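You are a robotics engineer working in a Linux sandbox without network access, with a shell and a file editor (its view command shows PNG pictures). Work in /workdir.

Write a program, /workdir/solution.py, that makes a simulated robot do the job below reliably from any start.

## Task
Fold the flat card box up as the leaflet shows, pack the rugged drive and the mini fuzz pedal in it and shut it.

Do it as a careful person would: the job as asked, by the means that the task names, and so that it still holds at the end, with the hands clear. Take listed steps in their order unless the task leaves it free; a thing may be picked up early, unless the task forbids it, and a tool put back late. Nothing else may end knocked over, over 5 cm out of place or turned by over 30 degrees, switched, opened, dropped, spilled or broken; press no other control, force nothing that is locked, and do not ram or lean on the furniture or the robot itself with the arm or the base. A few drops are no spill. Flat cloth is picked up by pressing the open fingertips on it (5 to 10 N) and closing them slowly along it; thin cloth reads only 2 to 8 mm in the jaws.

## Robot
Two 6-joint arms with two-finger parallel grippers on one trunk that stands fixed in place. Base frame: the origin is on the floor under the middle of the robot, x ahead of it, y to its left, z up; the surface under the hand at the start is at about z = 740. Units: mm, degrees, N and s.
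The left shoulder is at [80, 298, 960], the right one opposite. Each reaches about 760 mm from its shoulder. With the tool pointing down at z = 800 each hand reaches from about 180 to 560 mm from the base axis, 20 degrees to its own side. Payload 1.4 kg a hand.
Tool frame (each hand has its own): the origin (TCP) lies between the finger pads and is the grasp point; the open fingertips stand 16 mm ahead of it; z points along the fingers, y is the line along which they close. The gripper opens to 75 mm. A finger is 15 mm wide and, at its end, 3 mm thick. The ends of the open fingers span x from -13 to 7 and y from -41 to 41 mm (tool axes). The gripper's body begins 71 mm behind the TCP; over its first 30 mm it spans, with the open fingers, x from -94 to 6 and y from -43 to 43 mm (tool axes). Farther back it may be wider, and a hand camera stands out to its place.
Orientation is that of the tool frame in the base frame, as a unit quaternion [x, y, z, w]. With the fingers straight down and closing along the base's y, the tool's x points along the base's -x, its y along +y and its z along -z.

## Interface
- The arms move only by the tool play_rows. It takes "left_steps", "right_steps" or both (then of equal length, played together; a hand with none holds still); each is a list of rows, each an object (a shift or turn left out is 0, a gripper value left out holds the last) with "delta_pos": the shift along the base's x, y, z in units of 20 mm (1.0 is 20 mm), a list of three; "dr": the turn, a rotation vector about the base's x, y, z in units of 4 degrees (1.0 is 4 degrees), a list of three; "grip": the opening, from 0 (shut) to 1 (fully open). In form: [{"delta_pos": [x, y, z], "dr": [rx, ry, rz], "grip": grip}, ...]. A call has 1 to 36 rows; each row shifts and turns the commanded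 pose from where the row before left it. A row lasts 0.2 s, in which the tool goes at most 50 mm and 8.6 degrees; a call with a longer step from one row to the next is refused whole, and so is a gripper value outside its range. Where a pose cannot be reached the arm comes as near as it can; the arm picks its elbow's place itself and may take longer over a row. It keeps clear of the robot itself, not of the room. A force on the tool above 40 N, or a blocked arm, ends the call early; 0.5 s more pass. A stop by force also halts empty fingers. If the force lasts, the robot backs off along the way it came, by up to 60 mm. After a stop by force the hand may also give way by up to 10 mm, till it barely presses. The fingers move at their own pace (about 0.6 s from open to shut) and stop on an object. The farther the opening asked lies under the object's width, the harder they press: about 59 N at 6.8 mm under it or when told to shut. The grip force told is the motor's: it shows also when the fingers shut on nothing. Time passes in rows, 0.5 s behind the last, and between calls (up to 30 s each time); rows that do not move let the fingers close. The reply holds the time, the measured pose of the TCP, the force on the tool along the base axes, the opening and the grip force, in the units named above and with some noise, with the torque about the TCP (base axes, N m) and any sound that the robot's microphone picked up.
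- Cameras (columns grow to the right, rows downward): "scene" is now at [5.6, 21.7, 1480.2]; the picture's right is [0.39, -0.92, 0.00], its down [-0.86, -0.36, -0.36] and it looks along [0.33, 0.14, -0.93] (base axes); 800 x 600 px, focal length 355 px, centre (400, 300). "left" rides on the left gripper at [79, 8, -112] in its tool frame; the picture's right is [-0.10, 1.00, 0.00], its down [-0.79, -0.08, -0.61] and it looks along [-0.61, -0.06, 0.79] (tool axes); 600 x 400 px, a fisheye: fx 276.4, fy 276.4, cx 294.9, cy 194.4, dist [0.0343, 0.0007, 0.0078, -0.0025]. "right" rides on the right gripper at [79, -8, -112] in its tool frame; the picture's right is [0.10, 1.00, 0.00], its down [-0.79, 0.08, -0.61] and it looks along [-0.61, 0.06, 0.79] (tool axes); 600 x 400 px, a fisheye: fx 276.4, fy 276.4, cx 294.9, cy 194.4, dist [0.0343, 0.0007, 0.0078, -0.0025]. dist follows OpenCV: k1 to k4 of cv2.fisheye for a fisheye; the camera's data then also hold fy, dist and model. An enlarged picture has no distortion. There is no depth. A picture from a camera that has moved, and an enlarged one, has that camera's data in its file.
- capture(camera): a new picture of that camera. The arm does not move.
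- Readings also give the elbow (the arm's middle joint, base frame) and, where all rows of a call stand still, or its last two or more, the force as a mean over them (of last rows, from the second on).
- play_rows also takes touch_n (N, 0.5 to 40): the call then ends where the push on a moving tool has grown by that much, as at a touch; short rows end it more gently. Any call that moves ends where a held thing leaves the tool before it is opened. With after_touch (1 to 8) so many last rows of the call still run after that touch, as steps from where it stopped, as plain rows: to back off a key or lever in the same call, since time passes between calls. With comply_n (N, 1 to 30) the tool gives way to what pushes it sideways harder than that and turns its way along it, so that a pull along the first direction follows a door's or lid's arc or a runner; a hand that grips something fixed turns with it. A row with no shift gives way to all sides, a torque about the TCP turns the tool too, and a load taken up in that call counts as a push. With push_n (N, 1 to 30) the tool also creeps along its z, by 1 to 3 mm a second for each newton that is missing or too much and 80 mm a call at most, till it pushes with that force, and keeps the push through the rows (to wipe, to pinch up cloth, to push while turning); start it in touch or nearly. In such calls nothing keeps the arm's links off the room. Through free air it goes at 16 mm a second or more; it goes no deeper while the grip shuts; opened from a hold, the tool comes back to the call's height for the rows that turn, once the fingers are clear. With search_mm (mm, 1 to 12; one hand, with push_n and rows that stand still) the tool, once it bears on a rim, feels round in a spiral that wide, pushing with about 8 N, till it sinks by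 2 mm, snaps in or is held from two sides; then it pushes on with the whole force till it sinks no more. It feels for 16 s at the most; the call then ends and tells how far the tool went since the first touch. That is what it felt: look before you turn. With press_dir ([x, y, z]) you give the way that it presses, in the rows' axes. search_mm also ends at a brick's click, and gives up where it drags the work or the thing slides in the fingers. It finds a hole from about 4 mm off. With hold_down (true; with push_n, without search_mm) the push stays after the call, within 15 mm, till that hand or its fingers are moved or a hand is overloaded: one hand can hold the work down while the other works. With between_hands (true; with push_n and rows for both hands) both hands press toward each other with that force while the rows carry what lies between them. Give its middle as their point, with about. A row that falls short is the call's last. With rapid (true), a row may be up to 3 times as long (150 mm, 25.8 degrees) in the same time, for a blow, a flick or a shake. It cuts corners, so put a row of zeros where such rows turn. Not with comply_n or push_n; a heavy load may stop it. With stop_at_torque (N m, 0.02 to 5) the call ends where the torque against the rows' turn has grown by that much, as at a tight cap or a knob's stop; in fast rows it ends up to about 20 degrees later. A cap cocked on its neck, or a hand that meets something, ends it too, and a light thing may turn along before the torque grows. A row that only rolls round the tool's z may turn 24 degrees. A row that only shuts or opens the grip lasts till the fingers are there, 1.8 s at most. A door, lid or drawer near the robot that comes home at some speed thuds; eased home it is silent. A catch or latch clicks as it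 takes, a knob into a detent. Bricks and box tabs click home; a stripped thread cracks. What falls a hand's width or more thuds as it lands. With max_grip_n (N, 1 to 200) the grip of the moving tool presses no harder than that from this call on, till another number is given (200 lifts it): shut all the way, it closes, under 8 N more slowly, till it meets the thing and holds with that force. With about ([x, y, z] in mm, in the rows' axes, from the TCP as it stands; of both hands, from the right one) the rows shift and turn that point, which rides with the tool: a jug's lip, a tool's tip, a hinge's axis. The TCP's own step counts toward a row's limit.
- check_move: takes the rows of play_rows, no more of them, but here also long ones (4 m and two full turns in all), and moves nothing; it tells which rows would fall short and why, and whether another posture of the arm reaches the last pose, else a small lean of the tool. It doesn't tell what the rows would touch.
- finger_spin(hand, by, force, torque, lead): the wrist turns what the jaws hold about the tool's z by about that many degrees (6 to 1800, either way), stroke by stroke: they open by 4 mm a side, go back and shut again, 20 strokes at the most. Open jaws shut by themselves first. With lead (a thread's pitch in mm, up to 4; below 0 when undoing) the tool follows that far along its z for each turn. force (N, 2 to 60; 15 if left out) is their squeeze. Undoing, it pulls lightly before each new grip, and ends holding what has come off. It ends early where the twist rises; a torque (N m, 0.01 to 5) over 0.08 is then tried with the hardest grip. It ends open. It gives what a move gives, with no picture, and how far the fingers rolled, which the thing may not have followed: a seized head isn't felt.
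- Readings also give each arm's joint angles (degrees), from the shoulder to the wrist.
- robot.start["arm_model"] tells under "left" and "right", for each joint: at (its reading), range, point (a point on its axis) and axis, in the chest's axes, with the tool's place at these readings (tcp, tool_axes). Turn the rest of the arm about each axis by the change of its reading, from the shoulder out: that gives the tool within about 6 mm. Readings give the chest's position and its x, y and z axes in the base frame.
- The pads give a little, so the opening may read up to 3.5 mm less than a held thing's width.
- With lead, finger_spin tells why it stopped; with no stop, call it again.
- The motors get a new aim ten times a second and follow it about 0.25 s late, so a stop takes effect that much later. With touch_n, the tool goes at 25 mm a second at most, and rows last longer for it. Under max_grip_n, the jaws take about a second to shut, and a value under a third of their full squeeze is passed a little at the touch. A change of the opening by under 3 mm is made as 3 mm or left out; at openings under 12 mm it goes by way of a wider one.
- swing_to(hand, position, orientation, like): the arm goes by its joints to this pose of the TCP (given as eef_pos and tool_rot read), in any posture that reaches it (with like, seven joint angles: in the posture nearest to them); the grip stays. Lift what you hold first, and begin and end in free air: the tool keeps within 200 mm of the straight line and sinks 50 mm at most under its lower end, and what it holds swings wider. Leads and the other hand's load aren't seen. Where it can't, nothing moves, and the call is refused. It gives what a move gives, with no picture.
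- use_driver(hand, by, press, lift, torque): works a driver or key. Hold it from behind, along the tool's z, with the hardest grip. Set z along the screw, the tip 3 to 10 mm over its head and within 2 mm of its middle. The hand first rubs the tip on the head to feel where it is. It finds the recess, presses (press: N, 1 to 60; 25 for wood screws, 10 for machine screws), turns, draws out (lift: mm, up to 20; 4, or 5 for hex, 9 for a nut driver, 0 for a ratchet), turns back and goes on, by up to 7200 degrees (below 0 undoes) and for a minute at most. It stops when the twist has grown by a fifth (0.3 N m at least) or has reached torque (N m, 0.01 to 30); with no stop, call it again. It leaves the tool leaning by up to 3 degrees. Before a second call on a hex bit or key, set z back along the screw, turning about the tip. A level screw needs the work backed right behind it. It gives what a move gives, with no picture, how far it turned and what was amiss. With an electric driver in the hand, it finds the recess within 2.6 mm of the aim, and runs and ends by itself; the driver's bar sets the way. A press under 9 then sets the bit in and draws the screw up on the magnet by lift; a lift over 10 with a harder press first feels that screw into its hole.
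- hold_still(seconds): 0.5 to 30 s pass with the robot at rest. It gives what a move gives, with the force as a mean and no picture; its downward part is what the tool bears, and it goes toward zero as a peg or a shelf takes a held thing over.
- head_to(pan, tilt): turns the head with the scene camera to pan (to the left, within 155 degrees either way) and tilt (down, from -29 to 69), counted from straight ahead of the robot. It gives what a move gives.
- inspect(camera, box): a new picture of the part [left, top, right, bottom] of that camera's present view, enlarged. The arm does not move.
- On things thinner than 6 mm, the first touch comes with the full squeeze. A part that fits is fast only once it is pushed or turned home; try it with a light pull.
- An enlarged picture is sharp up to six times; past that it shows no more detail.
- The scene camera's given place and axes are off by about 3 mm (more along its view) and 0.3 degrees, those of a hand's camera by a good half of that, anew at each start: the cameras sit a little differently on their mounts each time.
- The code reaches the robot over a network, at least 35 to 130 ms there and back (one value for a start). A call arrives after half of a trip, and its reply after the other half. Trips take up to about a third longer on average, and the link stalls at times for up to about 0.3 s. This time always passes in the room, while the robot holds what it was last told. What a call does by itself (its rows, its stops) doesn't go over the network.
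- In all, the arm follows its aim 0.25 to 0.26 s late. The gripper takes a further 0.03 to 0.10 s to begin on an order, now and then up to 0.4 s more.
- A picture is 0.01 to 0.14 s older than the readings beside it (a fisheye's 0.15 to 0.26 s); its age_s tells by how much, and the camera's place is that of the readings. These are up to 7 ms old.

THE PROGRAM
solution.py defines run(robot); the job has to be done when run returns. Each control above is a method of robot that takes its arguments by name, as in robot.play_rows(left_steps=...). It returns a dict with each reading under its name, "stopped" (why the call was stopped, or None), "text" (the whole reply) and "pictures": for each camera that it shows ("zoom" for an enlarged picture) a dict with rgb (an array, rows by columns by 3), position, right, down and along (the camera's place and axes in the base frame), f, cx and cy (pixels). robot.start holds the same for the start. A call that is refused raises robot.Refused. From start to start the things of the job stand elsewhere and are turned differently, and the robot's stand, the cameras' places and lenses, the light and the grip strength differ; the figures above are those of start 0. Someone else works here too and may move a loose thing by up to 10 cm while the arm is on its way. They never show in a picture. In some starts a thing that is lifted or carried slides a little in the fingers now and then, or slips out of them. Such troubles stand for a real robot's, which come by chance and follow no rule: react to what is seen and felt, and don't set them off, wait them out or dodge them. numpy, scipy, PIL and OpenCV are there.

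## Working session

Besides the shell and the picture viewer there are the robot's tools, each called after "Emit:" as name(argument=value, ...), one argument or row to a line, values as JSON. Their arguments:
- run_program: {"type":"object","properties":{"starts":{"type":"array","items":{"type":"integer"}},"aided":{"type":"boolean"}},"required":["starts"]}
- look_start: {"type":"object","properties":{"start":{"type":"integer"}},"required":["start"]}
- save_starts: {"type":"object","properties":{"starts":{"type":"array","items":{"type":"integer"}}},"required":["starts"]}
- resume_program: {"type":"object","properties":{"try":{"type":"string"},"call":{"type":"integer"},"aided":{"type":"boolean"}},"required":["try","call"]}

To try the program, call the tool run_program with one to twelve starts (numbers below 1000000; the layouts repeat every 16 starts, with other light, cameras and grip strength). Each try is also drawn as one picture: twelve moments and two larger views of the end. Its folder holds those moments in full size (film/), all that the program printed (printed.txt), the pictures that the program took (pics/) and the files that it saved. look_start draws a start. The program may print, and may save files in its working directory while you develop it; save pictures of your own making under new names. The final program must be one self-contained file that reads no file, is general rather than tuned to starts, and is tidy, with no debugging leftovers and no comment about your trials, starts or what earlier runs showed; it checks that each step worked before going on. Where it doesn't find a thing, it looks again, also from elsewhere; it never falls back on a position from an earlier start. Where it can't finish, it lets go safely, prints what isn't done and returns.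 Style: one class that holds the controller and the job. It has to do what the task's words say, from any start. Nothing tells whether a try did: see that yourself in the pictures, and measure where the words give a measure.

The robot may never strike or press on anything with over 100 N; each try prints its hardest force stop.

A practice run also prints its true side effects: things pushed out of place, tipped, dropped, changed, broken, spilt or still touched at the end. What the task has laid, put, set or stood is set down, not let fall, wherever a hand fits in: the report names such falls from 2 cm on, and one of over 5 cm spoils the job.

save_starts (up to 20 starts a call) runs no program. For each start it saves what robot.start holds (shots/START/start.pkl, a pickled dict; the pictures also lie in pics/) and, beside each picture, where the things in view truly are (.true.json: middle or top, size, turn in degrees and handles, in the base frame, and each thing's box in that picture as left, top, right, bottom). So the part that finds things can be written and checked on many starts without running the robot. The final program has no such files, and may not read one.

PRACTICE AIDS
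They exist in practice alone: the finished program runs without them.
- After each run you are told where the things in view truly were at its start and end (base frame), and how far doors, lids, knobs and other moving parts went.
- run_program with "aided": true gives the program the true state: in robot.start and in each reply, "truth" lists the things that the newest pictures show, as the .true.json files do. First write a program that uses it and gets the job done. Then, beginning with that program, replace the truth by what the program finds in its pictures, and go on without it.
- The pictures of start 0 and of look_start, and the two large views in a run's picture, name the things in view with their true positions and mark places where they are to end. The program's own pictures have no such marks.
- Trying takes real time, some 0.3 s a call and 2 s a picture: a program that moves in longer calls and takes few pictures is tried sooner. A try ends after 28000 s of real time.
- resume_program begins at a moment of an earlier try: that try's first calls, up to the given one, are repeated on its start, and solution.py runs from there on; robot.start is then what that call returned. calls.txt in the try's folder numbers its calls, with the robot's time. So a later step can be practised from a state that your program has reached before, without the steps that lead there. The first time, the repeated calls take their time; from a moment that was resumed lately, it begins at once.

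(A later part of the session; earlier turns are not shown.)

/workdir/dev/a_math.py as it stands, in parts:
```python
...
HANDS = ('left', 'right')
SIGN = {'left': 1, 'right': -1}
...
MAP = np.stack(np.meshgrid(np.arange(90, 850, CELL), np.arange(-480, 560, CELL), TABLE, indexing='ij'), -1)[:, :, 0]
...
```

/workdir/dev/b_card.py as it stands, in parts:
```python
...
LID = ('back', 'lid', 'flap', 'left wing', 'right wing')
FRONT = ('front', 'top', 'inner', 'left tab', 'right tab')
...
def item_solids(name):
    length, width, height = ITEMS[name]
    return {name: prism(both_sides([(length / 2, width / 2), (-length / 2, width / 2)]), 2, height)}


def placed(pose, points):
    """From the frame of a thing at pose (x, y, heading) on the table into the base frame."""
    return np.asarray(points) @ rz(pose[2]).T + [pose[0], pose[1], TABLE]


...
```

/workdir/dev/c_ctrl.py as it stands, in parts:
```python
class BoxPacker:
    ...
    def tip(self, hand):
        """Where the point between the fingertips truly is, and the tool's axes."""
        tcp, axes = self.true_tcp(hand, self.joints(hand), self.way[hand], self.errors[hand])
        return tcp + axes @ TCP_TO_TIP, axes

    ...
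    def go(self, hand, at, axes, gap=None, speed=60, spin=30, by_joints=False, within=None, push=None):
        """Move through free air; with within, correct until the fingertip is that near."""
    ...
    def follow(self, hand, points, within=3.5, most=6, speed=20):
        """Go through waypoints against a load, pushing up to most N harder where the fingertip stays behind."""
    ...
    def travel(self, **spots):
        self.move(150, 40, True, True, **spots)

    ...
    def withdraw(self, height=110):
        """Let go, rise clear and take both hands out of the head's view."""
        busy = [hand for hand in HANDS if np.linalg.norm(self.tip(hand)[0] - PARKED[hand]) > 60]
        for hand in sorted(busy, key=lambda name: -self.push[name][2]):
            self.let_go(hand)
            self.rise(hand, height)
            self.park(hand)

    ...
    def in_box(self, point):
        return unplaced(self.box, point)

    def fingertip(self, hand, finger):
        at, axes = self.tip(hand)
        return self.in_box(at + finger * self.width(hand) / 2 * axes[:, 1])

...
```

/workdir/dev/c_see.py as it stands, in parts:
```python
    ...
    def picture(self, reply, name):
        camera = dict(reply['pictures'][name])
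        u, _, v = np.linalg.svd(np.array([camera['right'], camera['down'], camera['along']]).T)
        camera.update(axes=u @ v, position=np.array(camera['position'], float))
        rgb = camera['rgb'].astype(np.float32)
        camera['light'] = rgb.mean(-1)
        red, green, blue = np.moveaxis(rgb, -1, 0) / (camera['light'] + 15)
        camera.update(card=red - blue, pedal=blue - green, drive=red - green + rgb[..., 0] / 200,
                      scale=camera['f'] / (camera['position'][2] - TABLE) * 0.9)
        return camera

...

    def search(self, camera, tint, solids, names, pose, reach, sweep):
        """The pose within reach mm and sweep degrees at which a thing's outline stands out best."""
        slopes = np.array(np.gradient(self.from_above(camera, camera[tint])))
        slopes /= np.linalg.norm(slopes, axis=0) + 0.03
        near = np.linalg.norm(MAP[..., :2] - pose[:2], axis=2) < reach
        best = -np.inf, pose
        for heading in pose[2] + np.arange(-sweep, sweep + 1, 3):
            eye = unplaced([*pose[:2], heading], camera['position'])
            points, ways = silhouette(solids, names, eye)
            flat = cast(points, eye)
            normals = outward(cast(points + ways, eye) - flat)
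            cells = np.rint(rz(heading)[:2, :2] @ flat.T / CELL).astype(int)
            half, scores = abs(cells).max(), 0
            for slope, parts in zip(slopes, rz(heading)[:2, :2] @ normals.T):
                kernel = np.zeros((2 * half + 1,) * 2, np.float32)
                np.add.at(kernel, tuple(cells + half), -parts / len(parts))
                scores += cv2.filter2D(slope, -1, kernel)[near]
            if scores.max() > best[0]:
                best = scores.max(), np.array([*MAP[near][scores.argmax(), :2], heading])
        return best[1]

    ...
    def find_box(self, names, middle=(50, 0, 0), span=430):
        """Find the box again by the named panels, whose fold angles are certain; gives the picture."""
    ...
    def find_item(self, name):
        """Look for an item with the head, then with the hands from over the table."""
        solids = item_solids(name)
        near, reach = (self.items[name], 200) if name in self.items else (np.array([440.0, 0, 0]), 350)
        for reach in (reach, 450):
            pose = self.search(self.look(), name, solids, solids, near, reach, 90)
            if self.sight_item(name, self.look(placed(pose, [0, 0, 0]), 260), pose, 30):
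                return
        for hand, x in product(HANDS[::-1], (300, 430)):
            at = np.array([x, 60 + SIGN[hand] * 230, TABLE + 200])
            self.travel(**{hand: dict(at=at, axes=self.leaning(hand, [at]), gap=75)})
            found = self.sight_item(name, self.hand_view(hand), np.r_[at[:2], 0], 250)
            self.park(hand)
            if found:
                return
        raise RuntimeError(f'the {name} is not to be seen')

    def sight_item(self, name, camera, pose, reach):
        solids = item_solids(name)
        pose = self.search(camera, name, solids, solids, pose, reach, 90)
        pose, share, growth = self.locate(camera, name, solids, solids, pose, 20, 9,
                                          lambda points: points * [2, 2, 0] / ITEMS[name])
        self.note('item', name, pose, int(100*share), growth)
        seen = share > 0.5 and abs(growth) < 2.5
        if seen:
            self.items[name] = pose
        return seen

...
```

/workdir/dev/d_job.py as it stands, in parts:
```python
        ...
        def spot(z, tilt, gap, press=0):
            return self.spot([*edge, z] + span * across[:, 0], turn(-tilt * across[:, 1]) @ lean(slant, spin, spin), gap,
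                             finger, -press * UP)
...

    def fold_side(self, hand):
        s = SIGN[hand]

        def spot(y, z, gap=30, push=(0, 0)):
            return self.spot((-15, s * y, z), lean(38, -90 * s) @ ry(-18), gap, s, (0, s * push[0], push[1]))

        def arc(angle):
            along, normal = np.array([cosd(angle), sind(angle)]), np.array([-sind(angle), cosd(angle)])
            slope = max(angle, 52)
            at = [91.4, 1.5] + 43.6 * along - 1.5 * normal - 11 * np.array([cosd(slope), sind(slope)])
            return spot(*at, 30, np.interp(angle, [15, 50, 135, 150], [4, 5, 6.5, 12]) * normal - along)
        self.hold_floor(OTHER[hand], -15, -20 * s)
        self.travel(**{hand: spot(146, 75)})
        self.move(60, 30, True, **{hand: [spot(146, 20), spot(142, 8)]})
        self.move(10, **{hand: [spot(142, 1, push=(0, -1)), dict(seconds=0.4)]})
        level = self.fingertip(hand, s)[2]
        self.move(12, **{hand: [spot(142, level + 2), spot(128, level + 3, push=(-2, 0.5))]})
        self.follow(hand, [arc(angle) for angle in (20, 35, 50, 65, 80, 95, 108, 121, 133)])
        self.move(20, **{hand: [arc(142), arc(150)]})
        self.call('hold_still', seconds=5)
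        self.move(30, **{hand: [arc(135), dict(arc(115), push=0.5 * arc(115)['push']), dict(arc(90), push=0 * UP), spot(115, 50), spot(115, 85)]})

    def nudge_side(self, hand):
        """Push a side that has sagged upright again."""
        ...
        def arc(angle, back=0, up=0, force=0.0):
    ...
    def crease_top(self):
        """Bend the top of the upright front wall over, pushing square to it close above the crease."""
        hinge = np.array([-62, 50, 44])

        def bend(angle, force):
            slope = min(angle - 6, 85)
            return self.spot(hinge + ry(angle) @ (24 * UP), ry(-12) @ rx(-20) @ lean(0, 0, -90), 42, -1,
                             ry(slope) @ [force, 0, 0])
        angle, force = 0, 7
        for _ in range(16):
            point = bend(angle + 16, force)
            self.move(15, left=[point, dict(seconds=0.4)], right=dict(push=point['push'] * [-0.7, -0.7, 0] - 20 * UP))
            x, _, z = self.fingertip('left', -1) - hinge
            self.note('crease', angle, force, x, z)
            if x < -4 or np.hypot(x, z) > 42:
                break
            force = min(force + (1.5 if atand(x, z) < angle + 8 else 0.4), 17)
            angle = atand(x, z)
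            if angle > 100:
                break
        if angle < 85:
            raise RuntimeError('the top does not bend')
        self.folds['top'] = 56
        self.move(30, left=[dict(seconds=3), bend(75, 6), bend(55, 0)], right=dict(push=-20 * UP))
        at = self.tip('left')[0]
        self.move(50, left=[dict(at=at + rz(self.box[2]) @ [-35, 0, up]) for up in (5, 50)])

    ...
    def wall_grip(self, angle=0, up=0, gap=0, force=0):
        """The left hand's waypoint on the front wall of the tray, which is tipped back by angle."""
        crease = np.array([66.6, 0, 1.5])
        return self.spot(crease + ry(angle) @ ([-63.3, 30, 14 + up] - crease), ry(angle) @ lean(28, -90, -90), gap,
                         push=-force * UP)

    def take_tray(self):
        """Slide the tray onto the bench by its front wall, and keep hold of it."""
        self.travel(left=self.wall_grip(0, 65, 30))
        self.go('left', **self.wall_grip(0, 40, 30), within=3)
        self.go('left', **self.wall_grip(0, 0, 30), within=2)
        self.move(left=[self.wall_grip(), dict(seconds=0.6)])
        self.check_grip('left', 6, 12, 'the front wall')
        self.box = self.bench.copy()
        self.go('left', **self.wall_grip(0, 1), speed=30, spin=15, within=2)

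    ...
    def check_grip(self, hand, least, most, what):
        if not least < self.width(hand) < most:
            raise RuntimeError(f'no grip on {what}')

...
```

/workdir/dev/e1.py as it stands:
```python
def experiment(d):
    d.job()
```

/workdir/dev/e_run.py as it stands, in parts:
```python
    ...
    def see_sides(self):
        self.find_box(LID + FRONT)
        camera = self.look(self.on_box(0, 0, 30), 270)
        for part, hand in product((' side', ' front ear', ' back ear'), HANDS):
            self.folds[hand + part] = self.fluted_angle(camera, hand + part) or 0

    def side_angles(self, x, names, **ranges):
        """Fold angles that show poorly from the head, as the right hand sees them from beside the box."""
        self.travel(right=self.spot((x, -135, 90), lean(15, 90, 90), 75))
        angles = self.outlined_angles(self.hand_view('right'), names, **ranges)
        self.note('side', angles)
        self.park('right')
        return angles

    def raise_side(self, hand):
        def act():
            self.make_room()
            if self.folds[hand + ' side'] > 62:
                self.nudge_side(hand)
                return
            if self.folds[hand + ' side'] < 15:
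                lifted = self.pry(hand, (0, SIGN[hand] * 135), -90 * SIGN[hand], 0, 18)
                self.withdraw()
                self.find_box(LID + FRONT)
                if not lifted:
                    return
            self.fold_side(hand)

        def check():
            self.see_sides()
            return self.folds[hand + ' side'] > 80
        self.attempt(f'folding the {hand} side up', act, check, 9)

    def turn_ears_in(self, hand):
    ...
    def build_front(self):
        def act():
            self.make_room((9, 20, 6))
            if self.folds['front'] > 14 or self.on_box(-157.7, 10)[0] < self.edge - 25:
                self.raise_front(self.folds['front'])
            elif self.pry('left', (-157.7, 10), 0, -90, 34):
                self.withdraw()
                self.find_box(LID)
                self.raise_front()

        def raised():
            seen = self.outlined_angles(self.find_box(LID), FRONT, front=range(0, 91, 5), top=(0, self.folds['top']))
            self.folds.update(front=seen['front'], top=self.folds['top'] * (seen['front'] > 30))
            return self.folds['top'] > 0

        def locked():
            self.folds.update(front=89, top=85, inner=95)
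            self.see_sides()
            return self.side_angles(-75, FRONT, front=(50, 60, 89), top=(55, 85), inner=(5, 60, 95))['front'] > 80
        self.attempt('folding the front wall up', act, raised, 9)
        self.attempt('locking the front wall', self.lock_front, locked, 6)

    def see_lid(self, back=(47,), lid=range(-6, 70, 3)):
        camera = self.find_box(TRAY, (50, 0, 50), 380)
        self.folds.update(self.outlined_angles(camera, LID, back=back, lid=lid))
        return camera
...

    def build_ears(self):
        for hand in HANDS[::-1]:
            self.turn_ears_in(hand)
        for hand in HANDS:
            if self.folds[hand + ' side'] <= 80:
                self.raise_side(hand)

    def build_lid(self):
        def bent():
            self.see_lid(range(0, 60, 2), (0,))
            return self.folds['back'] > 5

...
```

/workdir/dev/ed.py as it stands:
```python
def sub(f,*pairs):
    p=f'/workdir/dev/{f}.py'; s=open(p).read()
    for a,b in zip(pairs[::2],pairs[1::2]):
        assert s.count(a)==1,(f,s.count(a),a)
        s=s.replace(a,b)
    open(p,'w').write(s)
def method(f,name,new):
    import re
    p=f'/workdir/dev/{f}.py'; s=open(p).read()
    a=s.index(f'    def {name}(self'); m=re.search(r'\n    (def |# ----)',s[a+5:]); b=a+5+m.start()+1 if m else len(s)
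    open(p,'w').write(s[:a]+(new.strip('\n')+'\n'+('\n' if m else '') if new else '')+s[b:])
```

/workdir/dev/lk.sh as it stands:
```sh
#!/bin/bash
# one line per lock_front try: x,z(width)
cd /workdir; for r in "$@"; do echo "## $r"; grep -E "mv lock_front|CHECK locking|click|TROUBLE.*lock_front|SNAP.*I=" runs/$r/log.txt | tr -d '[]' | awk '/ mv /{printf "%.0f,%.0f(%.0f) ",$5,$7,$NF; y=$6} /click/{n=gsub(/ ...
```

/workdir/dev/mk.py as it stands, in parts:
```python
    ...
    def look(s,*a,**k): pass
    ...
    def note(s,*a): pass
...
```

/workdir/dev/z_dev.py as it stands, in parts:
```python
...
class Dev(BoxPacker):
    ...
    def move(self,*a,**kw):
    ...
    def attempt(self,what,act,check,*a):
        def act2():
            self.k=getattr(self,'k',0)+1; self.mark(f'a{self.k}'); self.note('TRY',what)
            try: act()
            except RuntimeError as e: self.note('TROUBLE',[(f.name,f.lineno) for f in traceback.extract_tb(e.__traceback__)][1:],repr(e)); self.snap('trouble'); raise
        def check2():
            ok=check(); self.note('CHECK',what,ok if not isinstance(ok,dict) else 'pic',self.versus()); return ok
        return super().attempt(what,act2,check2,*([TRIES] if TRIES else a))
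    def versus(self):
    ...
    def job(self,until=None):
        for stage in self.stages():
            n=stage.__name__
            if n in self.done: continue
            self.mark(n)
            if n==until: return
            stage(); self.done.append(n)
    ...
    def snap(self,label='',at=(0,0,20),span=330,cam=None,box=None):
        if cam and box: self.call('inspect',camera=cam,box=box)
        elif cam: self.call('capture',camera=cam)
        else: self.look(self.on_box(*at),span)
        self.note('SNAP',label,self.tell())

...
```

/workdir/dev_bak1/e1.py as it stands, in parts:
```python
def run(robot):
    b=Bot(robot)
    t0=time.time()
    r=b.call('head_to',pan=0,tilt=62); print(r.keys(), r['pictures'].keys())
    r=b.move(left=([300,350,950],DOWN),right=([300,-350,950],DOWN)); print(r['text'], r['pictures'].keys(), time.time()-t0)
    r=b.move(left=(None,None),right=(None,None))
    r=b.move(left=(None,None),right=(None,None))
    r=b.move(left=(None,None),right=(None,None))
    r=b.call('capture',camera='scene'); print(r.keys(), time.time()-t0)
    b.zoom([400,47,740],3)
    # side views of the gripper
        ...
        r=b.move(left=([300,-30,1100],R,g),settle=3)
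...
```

```bash
cd /workdir && python3 - <<'EOF'
exec(open('dev/ed.py').read())
sub('c_see',"""        camera.update(card=red - blue, pedal=blue - green, drive=red - green + rgb[..., 0] / 200,
""","""        glare = np.exp((rgb - 255) / 42) @ np.float32([1, 0.5, 0])
        camera.update(card=red - blue, pedal=blue - green, drive=red - green + glare,
""","""    def search(self, camera, tint, solids, names, pose, reach, sweep):""","""    def search(self, camera, tint, solids, names, pose, reach, sweep, ruled_out=()):""",
"""        best = -np.inf, pose
""","""        for other in ruled_out:
            near &= np.linalg.norm(MAP[..., :2] - other[:2], axis=2) > 30
        best = -np.inf, pose
""","""        solids = item_solids(name)
        near, reach = (self.items[name], 200) if name in self.items else (np.array([440.0, 0, 0]), 350)
        for reach in (reach, 450):
            pose = self.search(self.look(), name, solids, solids, near, reach, 90)
            if self.sight_item(name, self.look(placed(pose, [0, 0, 0]), 260), pose, 30):
                return
""","""        solids, camera, poses = item_solids(name), self.look(), []
        near, reach = (self.items[name], 200) if name in self.items else (np.array([440.0, 0, 0]), 350)
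        for reach in (reach, 450, reach, 450, 450):
            poses.append(self.search(camera, name, solids, solids, near, reach, 90, poses))
            if self.sight_item(name, self.look(placed(poses[-1], [0, 0, 0]), 260), poses[-1], 30):
                return
""","seen = share > 0.5 and abs(growth) < 2.5","seen = share > 0.55 and abs(growth) < 3")
method('d_job','take_tray','''
    def straddle_wall(self):
        """Lower the open left jaws over the front wall; an inner wall that has sprung out stops them."""
        self.travel(left=self.wall_grip(0, 65, 30))
        self.go('left', **self.wall_grip(0, 42, 30), within=2.5)
        self.move(40, left=[self.wall_grip(0, 10, 30), dict(seconds=0.4)])
        return self.in_box(self.tip('left')[0])[2] < 31

    def take_tray(self):
        """Slide the tray onto the bench by its front wall, and keep hold of it."""
        if not self.straddle_wall():
            raise RuntimeError('the jaws do not get over the front wall')
        self.go('left', **self.wall_grip(0, 0, 30), within=2)
        self.move(left=[self.wall_grip(), dict(seconds=0.6)])
        self.check_grip('left', 6, 12, 'the front wall')
        self.box = self.bench.copy()
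        self.go('left', **self.wall_grip(0, 1), speed=30, spin=15, within=2)
''')
sub('e_run',"""            self.folds.update(front=89, top=85, inner=95)
            self.see_sides()
            return self.side_angles(-75, FRONT, front=(50, 60, 89), top=(55, 85), inner=(5, 60, 95))['front'] > 80
""","""            self.find_box(LID)
            return self.clicks > 1 and self.straddle_wall()
""","""        self.attempt('locking the front wall', self.lock_front, locked, 6)
""","""        self.attempt('locking the front wall', self.lock_front, locked, 6)
        self.folds.update({'front': 89, 'top': 85, 'inner': 95, 'left side': 89, 'right side': 89})
        self.withdraw()
        self.find_box(LID + FRONT)
""")
sub('d_job',"""    def fold_side(self, hand):
        s = SIGN[hand]
""","""    def fold_side(self, hand, force):
        \"\"\"Fold a side over and press it with such a force that it springs back to upright.\"\"\"
        s = SIGN[hand]
""","[4, 5, 6.5, 12]) * normal","[4, 5, 6.5, force]) * normal",
"""        self.move(60, 30, True, **{hand: [spot(146, 20), spot(142, 8)]})
        self.move(10, **{hand: [spot(142, 1, push=(0, -1)), dict(seconds=0.4)]})
        level = self.fingertip(hand, s)[2]
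        self.move(12, **{hand: [spot(142, level + 2), spot(128, level + 3, push=(-2, 0.5))]})
        self.follow(hand, [arc(angle) for angle in (20, 35, 50, 65, 80, 95, 108, 121, 133)])
""","""        if self.folds[hand + ' side'] > 62:
            self.move(60, 30, True, **{hand: [spot(135, 32), spot(118, 32)]})
        else:
            self.move(60, 30, True, **{hand: [spot(146, 20), spot(142, 8)]})
            self.move(10, **{hand: [spot(142, 1, push=(0, -1)), dict(seconds=0.4)]})
            level = self.fingertip(hand, s)[2]
            self.move(12, **{hand: [spot(142, level + 2), spot(128, level + 3, push=(-2, 0.5))]})
            self.follow(hand, [arc(angle) for angle in (20, 35, 50, 65, 80)])
        self.follow(hand, [arc(angle) for angle in (95, 108, 121, 133)])
""")
sub('e_run',"self.fold_side(hand)","self.fold_side(hand, 12.5)")
EOF
cat > dev/e6.py <<'EOF'
def experiment(d):
    old=type(d).call
    def call(s,name,**k):
        r=old(s,name,**k)
        if name=='hold_still' and k['seconds']==5: s.snap('held')
        return r
    type(d).call=call
    for hand in HANDS:
        d.raise_side(hand)
        for f in (12.5,15,18) if hand=='left' else (15,18):
            d.fold_side(hand,f); d.withdraw(); d.see_sides(); d.note('REST',hand,f,d.versus())
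EOF
python3 dev/mk.py dev/e6.py 119_start26 build_sides
```

```text
resume call 190
DRY EXC [('experiment', 1809), ('raise_side', 1577), ('attempt', 1758), ('attempt', 1504), ('act2', 1754), ('act', 1562), ('make_room', 1538), ('ready', 1533), ('search', 649)] TypeError("'NoneType' object is not subscriptable")
```

Emit:
resume_program(
  try="119_start26",
  call=190,
  aided=true,
)

```text
start 26: the program ran to its end; ended at 645 s after 189 calls; force stops 0; side effects: none; picture: runs/124_start26/film.png
truly, at the start (base frame, mm): flat card box middle [507.0, 239.0, 741.0], turned -146.0 degrees; rugged drive middle [594.0, -88.0, 749.0], turned -5.0 degrees; flat card box inside top [508.0, 238.0, 743.0], turned -146.0 degrees; mini fuzz pedal middle [470.0, -59.0, 756.0], turned -80.0 degrees; cleaner bottle cap middle [391.0, -320.0, 748.0], turned 90.0 degrees; flat card box right front ear middle [363.0, 251.0, 741.0], turned to -0.0 degrees (shut 90.0, open 0.0); caddy middle [514.0, -500.0, 766.0], turned -90.0 degrees; flat card box right side middle [413.0, 176.0, 741.0], turned to 0.0 degrees (shut 90.0, open 0.0); flat card box wall top middle [444.0, 333.0, 741.0], turned to 0.0 degrees (shut 90.0, open 0.0); flat card box inner wall middle [430.0, 353.0, 741.0], turned to 0.0 degrees (shut 90.0, open 0.0); flat card box front wall middle [458.0, 312.0, 741.0], turned to -0.0 degrees (shut 90.0, open 0.0); flat card box right back ear middle [463.0, 103.0, 741.0], turned to 0.0 degrees (shut 90.0, open 0.0); cracked roller middle [475.0, -700.0, 747.0], turned -90.0 degrees; duster middle [536.0, -244.0, 756.0], its own corners [[522.0, -128.0, 742.0], [463.0, -217.0, 741.0], [452.0, -337.0, 741.0], [604.0, -250.0, 741.0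]], 29% lying open; head cleaner bottle middle [645.0, -335.0, 780.0], turned -90.0 degrees; flat card box back wall middle [557.0, 166.0, 741.0], turned to 0.0 degrees (shut 90.0, open 0.0)
truly, at the end (base frame, mm): flat card box middle [403.0, 73.0, 741.0], turned -92.0 degrees; rugged drive middle [649.0, 402.0, 749.0], turned 80.0 degrees; flat card box inside top [404.0, 73.0, 743.0], turned -92.0 degrees; mini fuzz pedal middle [384.0, -210.0, 756.0], turned -75.0 degrees; cleaner bottle cap middle [391.0, -320.0, 748.0], turned 90.0 degrees; flat card box left front ear middle [324.0, 184.0, 765.0], turned to -43.5 degrees (shut 90.0, open 0.0); flat card box left side middle [406.0, 163.0, 763.0], turned to 95.6 degrees (shut 90.0, open 0.0); flat card box left back ear middle [487.0, 176.0, 764.0], turned to -43.6 degrees (shut 90.0, open 0.0); flat card box inner wall middle [265.0, 78.0, 741.0], turned to -0.0 degrees (shut 90.0, open 0.0); flat card box wall top middle [290.0, 77.0, 741.0], turned to -0.0 degrees (shut 90.0, open 0.0); folded teal t-shirt middle [514.0, 557.0, 771.0], turned -89.0 degrees; flat card box front wall middle [314.0, 76.0, 741.0], turned to -0.0 degrees (shut 90.0, open 0.0); duster middle [536.0, -244.0, 755.0], its own corners [[522.0, -128.0, 742.0], [463.0, -217.0, 741.0], [452.0, -337.0, 741.0], [604.0, -250.0, 741.0]], 29% lying open; folded teal t-shirt middle [523.0, 562.0, 750.0], turned -91.0 degrees; caddy middle [514.0, -500.0, 766.0], turned -90.0 degrees; flat card box right front ear middle [316.0, -32.0, 765.0], turned to -42.9 degrees (shut 90.0, open 0.0)
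truly, parts that move: flat card box right front ear turns from 90 (shut) to 0 (open) degrees: -0 at the start, -76.1 to 0.3 on the way, -42.9 at the end; flat card box right side turns from 90 (shut) to 0 (open) degrees: 0 at the start, -0.1 to 159.9 on the way, 95.5 at the end; flat card box wall top turns from 90 (shut) to 0 (open) degrees: 0 at the start, 0 to 0 on the way, -0 at the end; flat card box inner wall turns from 90 (shut) to 0 (open) degrees: 0 at the start, 0 to 0 on the way, -0 at the end; flat card box front wall turns from 90 (shut) to 0 (open) degrees: -0 at the start, -0 to -0 on the way, -0 at the end; flat card box right back ear turns from 90 (shut) to 0 (open) degrees: 0 at the start, -76 to 0.5 on the way, -42.9 at the end; flat card box back wall turns from 90 (shut) to 0 (open) degrees: 0 at the start, 0 to 0.1 on the way, 0 at the end; flat card box left front ear turns from 90 (shut) to 0 (open) degrees: -0 at the start, -77.2 to 0.1 on the way, -43.5 at the end
```

```bash
cd /workdir && grep -E "SNAP|REST|CHECK|TROUBLE|EXC" runs/124_start26/log.txt | cut -c1-200; ls runs/124_start26/pics/*.png | tr '\n' ' ' | sed 's/runs.124_start26.pics.//g'
```

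```text
226 SNAP held lb=-31 lf=-31 ls=147 box=[405, 80, 741],-2,t0
234 CHECK folding the left side up True ls=86/87 lf=-14/-13 lb=-13/-14 box [407.5  82.6  -2.5] err [ 2.5  3.6 -0.5] t0
246 SNAP held lb=-69 lf=-69 ls=158 box=[405, 79, 741],-2,t0
254 REST left 12.5 ls=92/94 lf=-34/-34 lb=-34/-35 box [407.1  81.9  -2.4] err [ 3.1  3.9 -0.4] t0
266 SNAP held lb=-75 lf=-75 ls=160 box=[404, 78, 741],-2,t0
274 REST left 15 ls=95/94 lf=-42/-43 lb=-42/-41 box [406.8  79.4  -1.7] err [2.8 1.4 0.3] t0
286 SNAP held lb=-77 lf=-77
294 REST left 18 ls=96/94 lf=-44/-45 lb=-44/-43 box [406.1  78.1  -1.5] err [3.1 1.1 0.5] t0
331 SNAP held lb=-44 lf=-44 ls=96 rb=-43 rf=-43 rs=150 box=[403, 72, 741],-2,t0
339 CHECK folding the right side up True ls=96/94 rs=150/88 lf=-44/-45 rf=-19/-19 lb=-44/-42 rb=-43/-19 box [406.3  73.8  -1.5] err [3.3 1.8 0.5] t0
351 SNAP held rb=-75 rf=-75 rs=160 box=[403, 73, 741],-2,t0
359 REST right 15 ls=96/94 rs=160/95 lf=-44/-45 rf=-40/-39 lb=-44/-42 rb=-75/-41 box [406.3  74.   -1.5] err [3.3 1.  0.5] t0
371 SNAP held rb=-76 rf=-76
379 REST right 18 ls=96/97 rs=160/94 lf=-44/-43 rf=-43/-43 lb=-44/-44 rb=-76/-42 box [405.5  76.8  -2.2] err [ 2.5  3.8 -0.2] t0
225_zoom.png 226_scene.png 227_zoom.png 228_scene.png 229_zoom.png 230_scene.png 231_zoom.png 243_zoom.png 264_zoom.png 271_zoom.png 272_zoom.png 286_zoom.png 293_zoom.png 294_zoom.png 307_zoom.png 315_zoom.png 316_zoom.png 329_zoom.png 337_zoom.png 338_zoom.png 339_scene.png 340_zoom.png 341_scene.png 342_zoom.png 343_scene.png 344_zoom.png 355_zoom.png 377_zoom.png 384_zoom.png 385_zoom.png 398_zoom.png 405_zoom.png 406_zoom.png 419_zoom.png 427_zoom.png 428_zoom.png 
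```

```bash
cd /workdir && cat > dev/e6.py <<'EOF'
def experiment(d):
    d.done.append('build_sides'); d.job('build_lid')
EOF
NODRY=1 python3 dev/mk.py dev/e6.py 124_start26 end; tail -2 runs/124_start26/calls.txt | cut -c1-100
```

```text
resume call 379
378 644.7 s inspect
379 645.0 s inspect
```

Emit:
resume_program(
  try="124_start26",
  call=379,
  aided=true,
)

```text
start 26: the program ran to its end; ended at 998 s after 171 calls; force stops 0; side effects: none; picture: runs/125_start26/film.png
truly, at the start (base frame, mm): flat card box middle [507.0, 239.0, 741.0], turned -146.0 degrees; rugged drive middle [594.0, -88.0, 749.0], turned -5.0 degrees; flat card box inside top [508.0, 238.0, 743.0], turned -146.0 degrees; mini fuzz pedal middle [470.0, -59.0, 756.0], turned -80.0 degrees; cleaner bottle cap middle [391.0, -320.0, 748.0], turned 90.0 degrees; flat card box right front ear middle [363.0, 251.0, 741.0], turned to -0.0 degrees (shut 90.0, open 0.0); caddy middle [514.0, -500.0, 766.0], turned -90.0 degrees; flat card box right side middle [413.0, 176.0, 741.0], turned to 0.0 degrees (shut 90.0, open 0.0); flat card box wall top middle [444.0, 333.0, 741.0], turned to 0.0 degrees (shut 90.0, open 0.0); flat card box inner wall middle [430.0, 353.0, 741.0], turned to 0.0 degrees (shut 90.0, open 0.0); flat card box front wall middle [458.0, 312.0, 741.0], turned to -0.0 degrees (shut 90.0, open 0.0); flat card box right back ear middle [463.0, 103.0, 741.0], turned to 0.0 degrees (shut 90.0, open 0.0); cracked roller middle [475.0, -700.0, 747.0], turned -90.0 degrees; duster middle [536.0, -244.0, 756.0], its own corners [[522.0, -128.0, 742.0], [463.0, -217.0, 741.0], [452.0, -337.0, 741.0], [604.0, -250.0, 741.0]], 29% lying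 open; head cleaner bottle middle [645.0, -335.0, 780.0], turned -90.0 degrees; flat card box back wall middle [557.0, 166.0, 741.0], turned to 0.0 degrees (shut 90.0, open 0.0)
truly, at the end (base frame, mm): flat card box middle [405.0, 71.0, 742.0], turned -91.0 degrees; rugged drive middle [649.0, 402.0, 749.0], turned 80.0 degrees; flat card box inside top [407.0, 71.0, 743.0], turned -91.0 degrees; mini fuzz pedal middle [384.0, -210.0, 756.0], turned -75.0 degrees; cleaner bottle cap middle [391.0, -320.0, 748.0], turned 90.0 degrees; flat card box left front ear middle [343.0, 136.0, 763.0], turned to 89.6 degrees (shut 90.0, open 0.0); flat card box left side middle [406.0, 162.0, 763.0], turned to 90.9 degrees (shut 90.0, open 0.0); flat card box wall top middle [341.0, 72.0, 785.0], turned to 80.0 degrees (shut 90.0, open 0.0); flat card box front wall middle [338.0, 72.0, 763.0], turned to 89.4 degrees (shut 90.0, open 0.0); flat card box inner wall middle [345.0, 72.0, 765.0], turned to 98.9 degrees (shut 90.0, open 0.0); folded teal t-shirt middle [514.0, 557.0, 771.0], turned -89.0 degrees; duster middle [536.0, -244.0, 755.0], its own corners [[522.0, -128.0, 742.0], [463.0, -217.0, 741.0], [452.0, -337.0, 741.0], [604.0, -250.0, 741.0]], 29% lying open; flat card box left back ear middle [467.0, 137.0, 763.0], turned to 96.2 degrees (shut 90.0, open 0.0); caddy middle [514.0, -500.0, 766.0], turned -90.0 degrees; folded teal t-shirt middle [523.0, 562.0, 750.0], turned -91.0 degrees; flat card box right front ear middle [341.0, 8.0, 762.0], turned to 89.6 degrees (shut 90.0, open 0.0)
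truly, parts that move: flat card box right front ear turns from 90 (shut) to 0 (open) degrees: -0 at the start, -76.1 to 150.9 on the way, 89.6 at the end; flat card box right side turns from 90 (shut) to 0 (open) degrees: 0 at the start, 0 to 159.9 on the way, 91.8 at the end; flat card box wall top turns from 90 (shut) to 0 (open) degrees: 0 at the start, 0 to 99.1 on the way, 80 at the end; flat card box inner wall turns from 90 (shut) to 0 (open) degrees: 0 at the start, 0 to 110.9 on the way, 98.9 at the end; flat card box front wall turns from 90 (shut) to 0 (open) degrees: -0 at the start, -6 to 91.8 on the way, 89.4 at the end; flat card box right back ear turns from 90 (shut) to 0 (open) degrees: 0 at the start, -76 to 166.9 on the way, 96.8 at the end; flat card box back wall turns from 90 (shut) to 0 (open) degrees: 0 at the start, 0 to 0.2 on the way, 0 at the end; flat card box left front ear turns from 90 (shut) to 0 (open) degrees: 0.1 at the start, -77.2 to 138 on the way, 89.6 at the end
```

```bash
cd /workdir; r=$(ls -d runs/*_start26 | tail -1); grep -E "SNAP|REST|CHECK|TROUBLE|EXC| crease " $r/log.txt | cut -c1-200; dev/lk.sh $(basename $r)
```

```text
405 CHECK turning the right ears in False ls=95/95 rs=160/93 lf=-43/-44 rf=59/60 lb=-44/-44 rb=-76/26 box [393.6  80.3  -5.3] err [2.6 2.3 0.7] t0
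432 CHECK making room for the blank True ls=95/95 rs=160/93 lf=-43/-44 rf=59/60 lb=-44/-44 rb=-76/26 box [405.4  73.7  -1.1] err [ 2.4  1.7 -0.1] t0
451 CHECK turning the right ears in True ls=95/97 rs=160/83 lf=-43/-43 rf=87/86 lb=-44/-45 rb=-76/98 box [407.2  77.1  -0.3] err [ 3.2  3.1 -0.3] t0
477 CHECK turning the left ears in True ls=92/93 rs=160/83 lf=79/80 rf=87/86 lb=96/95 rb=-76/99 box [407.3  76.   -0.5] err [ 3.3  3.  -0.5] t0
502 crease 0 7 11.4 25.5
503 crease 24.1 7.4 18.4 19.7
504 crease 43.1 7.8 22.5 12.8
505 crease 60.5 8.2 23.2 7.3
506 crease 72.5 8.6 22.1 5.2
507 crease 76.7 10.1 22.0 3.8
508 crease 80.2 11.6 20.4 -6.0
516 CHECK folding the front wall up True ls=91/93 rs=160/83 lf=88/80 rf=88/86 lb=96/95 rb=-76/99 F=52/55 T=55/56 I=4/0 box [408.   74.8  -0.8] err [3.  2.8 0.2] t0
546 CHECK locking the front wall True ls=91/93 rs=160/83 lf=90/80 rf=90/86 lb=96/95 rb=-76/99 F=89/55 T=80/56 I=99/0 box [407.8  73.7  -0.7] err [2.8 2.7 0.3] t0
## 125_start26
-98,69(0) -85,59(30) -81,46(54) -57,44(38) -51,37(38) -52,29(38) -50,21(38) -56,16(32) -55,14(25) -59,14(18) -63,15(8) CLICK2 -66,13(14) -72,11(40) y=55 -> True @546 err 2.8 2.7 0.3
```

```bash
cd /workdir && python3 - <<'EOF'
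exec(open('dev/ed.py').read())
sub('d_job','''    def fold_side(self, hand, force):
        """Fold a side over and press it with such a force that it springs back to upright."""
        s = SIGN[hand]
''','''    def fold_side(self, hand):
        """Fold a side so far over that it springs back to upright; a second folding takes less force."""
        s, again = SIGN[hand], self.folds[hand + ' side'] > 62
''',"[4, 5, 6.5, force]) * normal","[4, 5, 6.5, 9 if again else 13.8]) * normal","""        if self.folds[hand + ' side'] > 62:
""","""        if again:
""","else 0.4), 17)","else 0.4), 19)","slope = min(angle - 6, 85)","slope = min(angle - 4, 95)")
sub('e_run',"""            if self.folds[hand + ' side'] > 62:
                self.nudge_side(hand)
                return
""","","self.fold_side(hand, 12.5)","self.fold_side(hand)","""            return self.folds[hand + ' side'] > 80
""","""            return self.folds[hand + ' side'] > 85
""")
method('e_run','build_ears','''
    def build_ears(self):
        def upright():
            self.see_sides()
            return self.folds[hand + ' side'] > 80
        for hand in HANDS[::-1]:
            self.turn_ears_in(hand)
        for hand in HANDS:
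            if self.folds[hand + ' side'] < 88:
                self.attempt(f'righting the {hand} side', lambda: self.nudge_side(hand), upright)
''')
EOF
python3 dev/mk.py dev/e1.py
```

```text
(no output)
```

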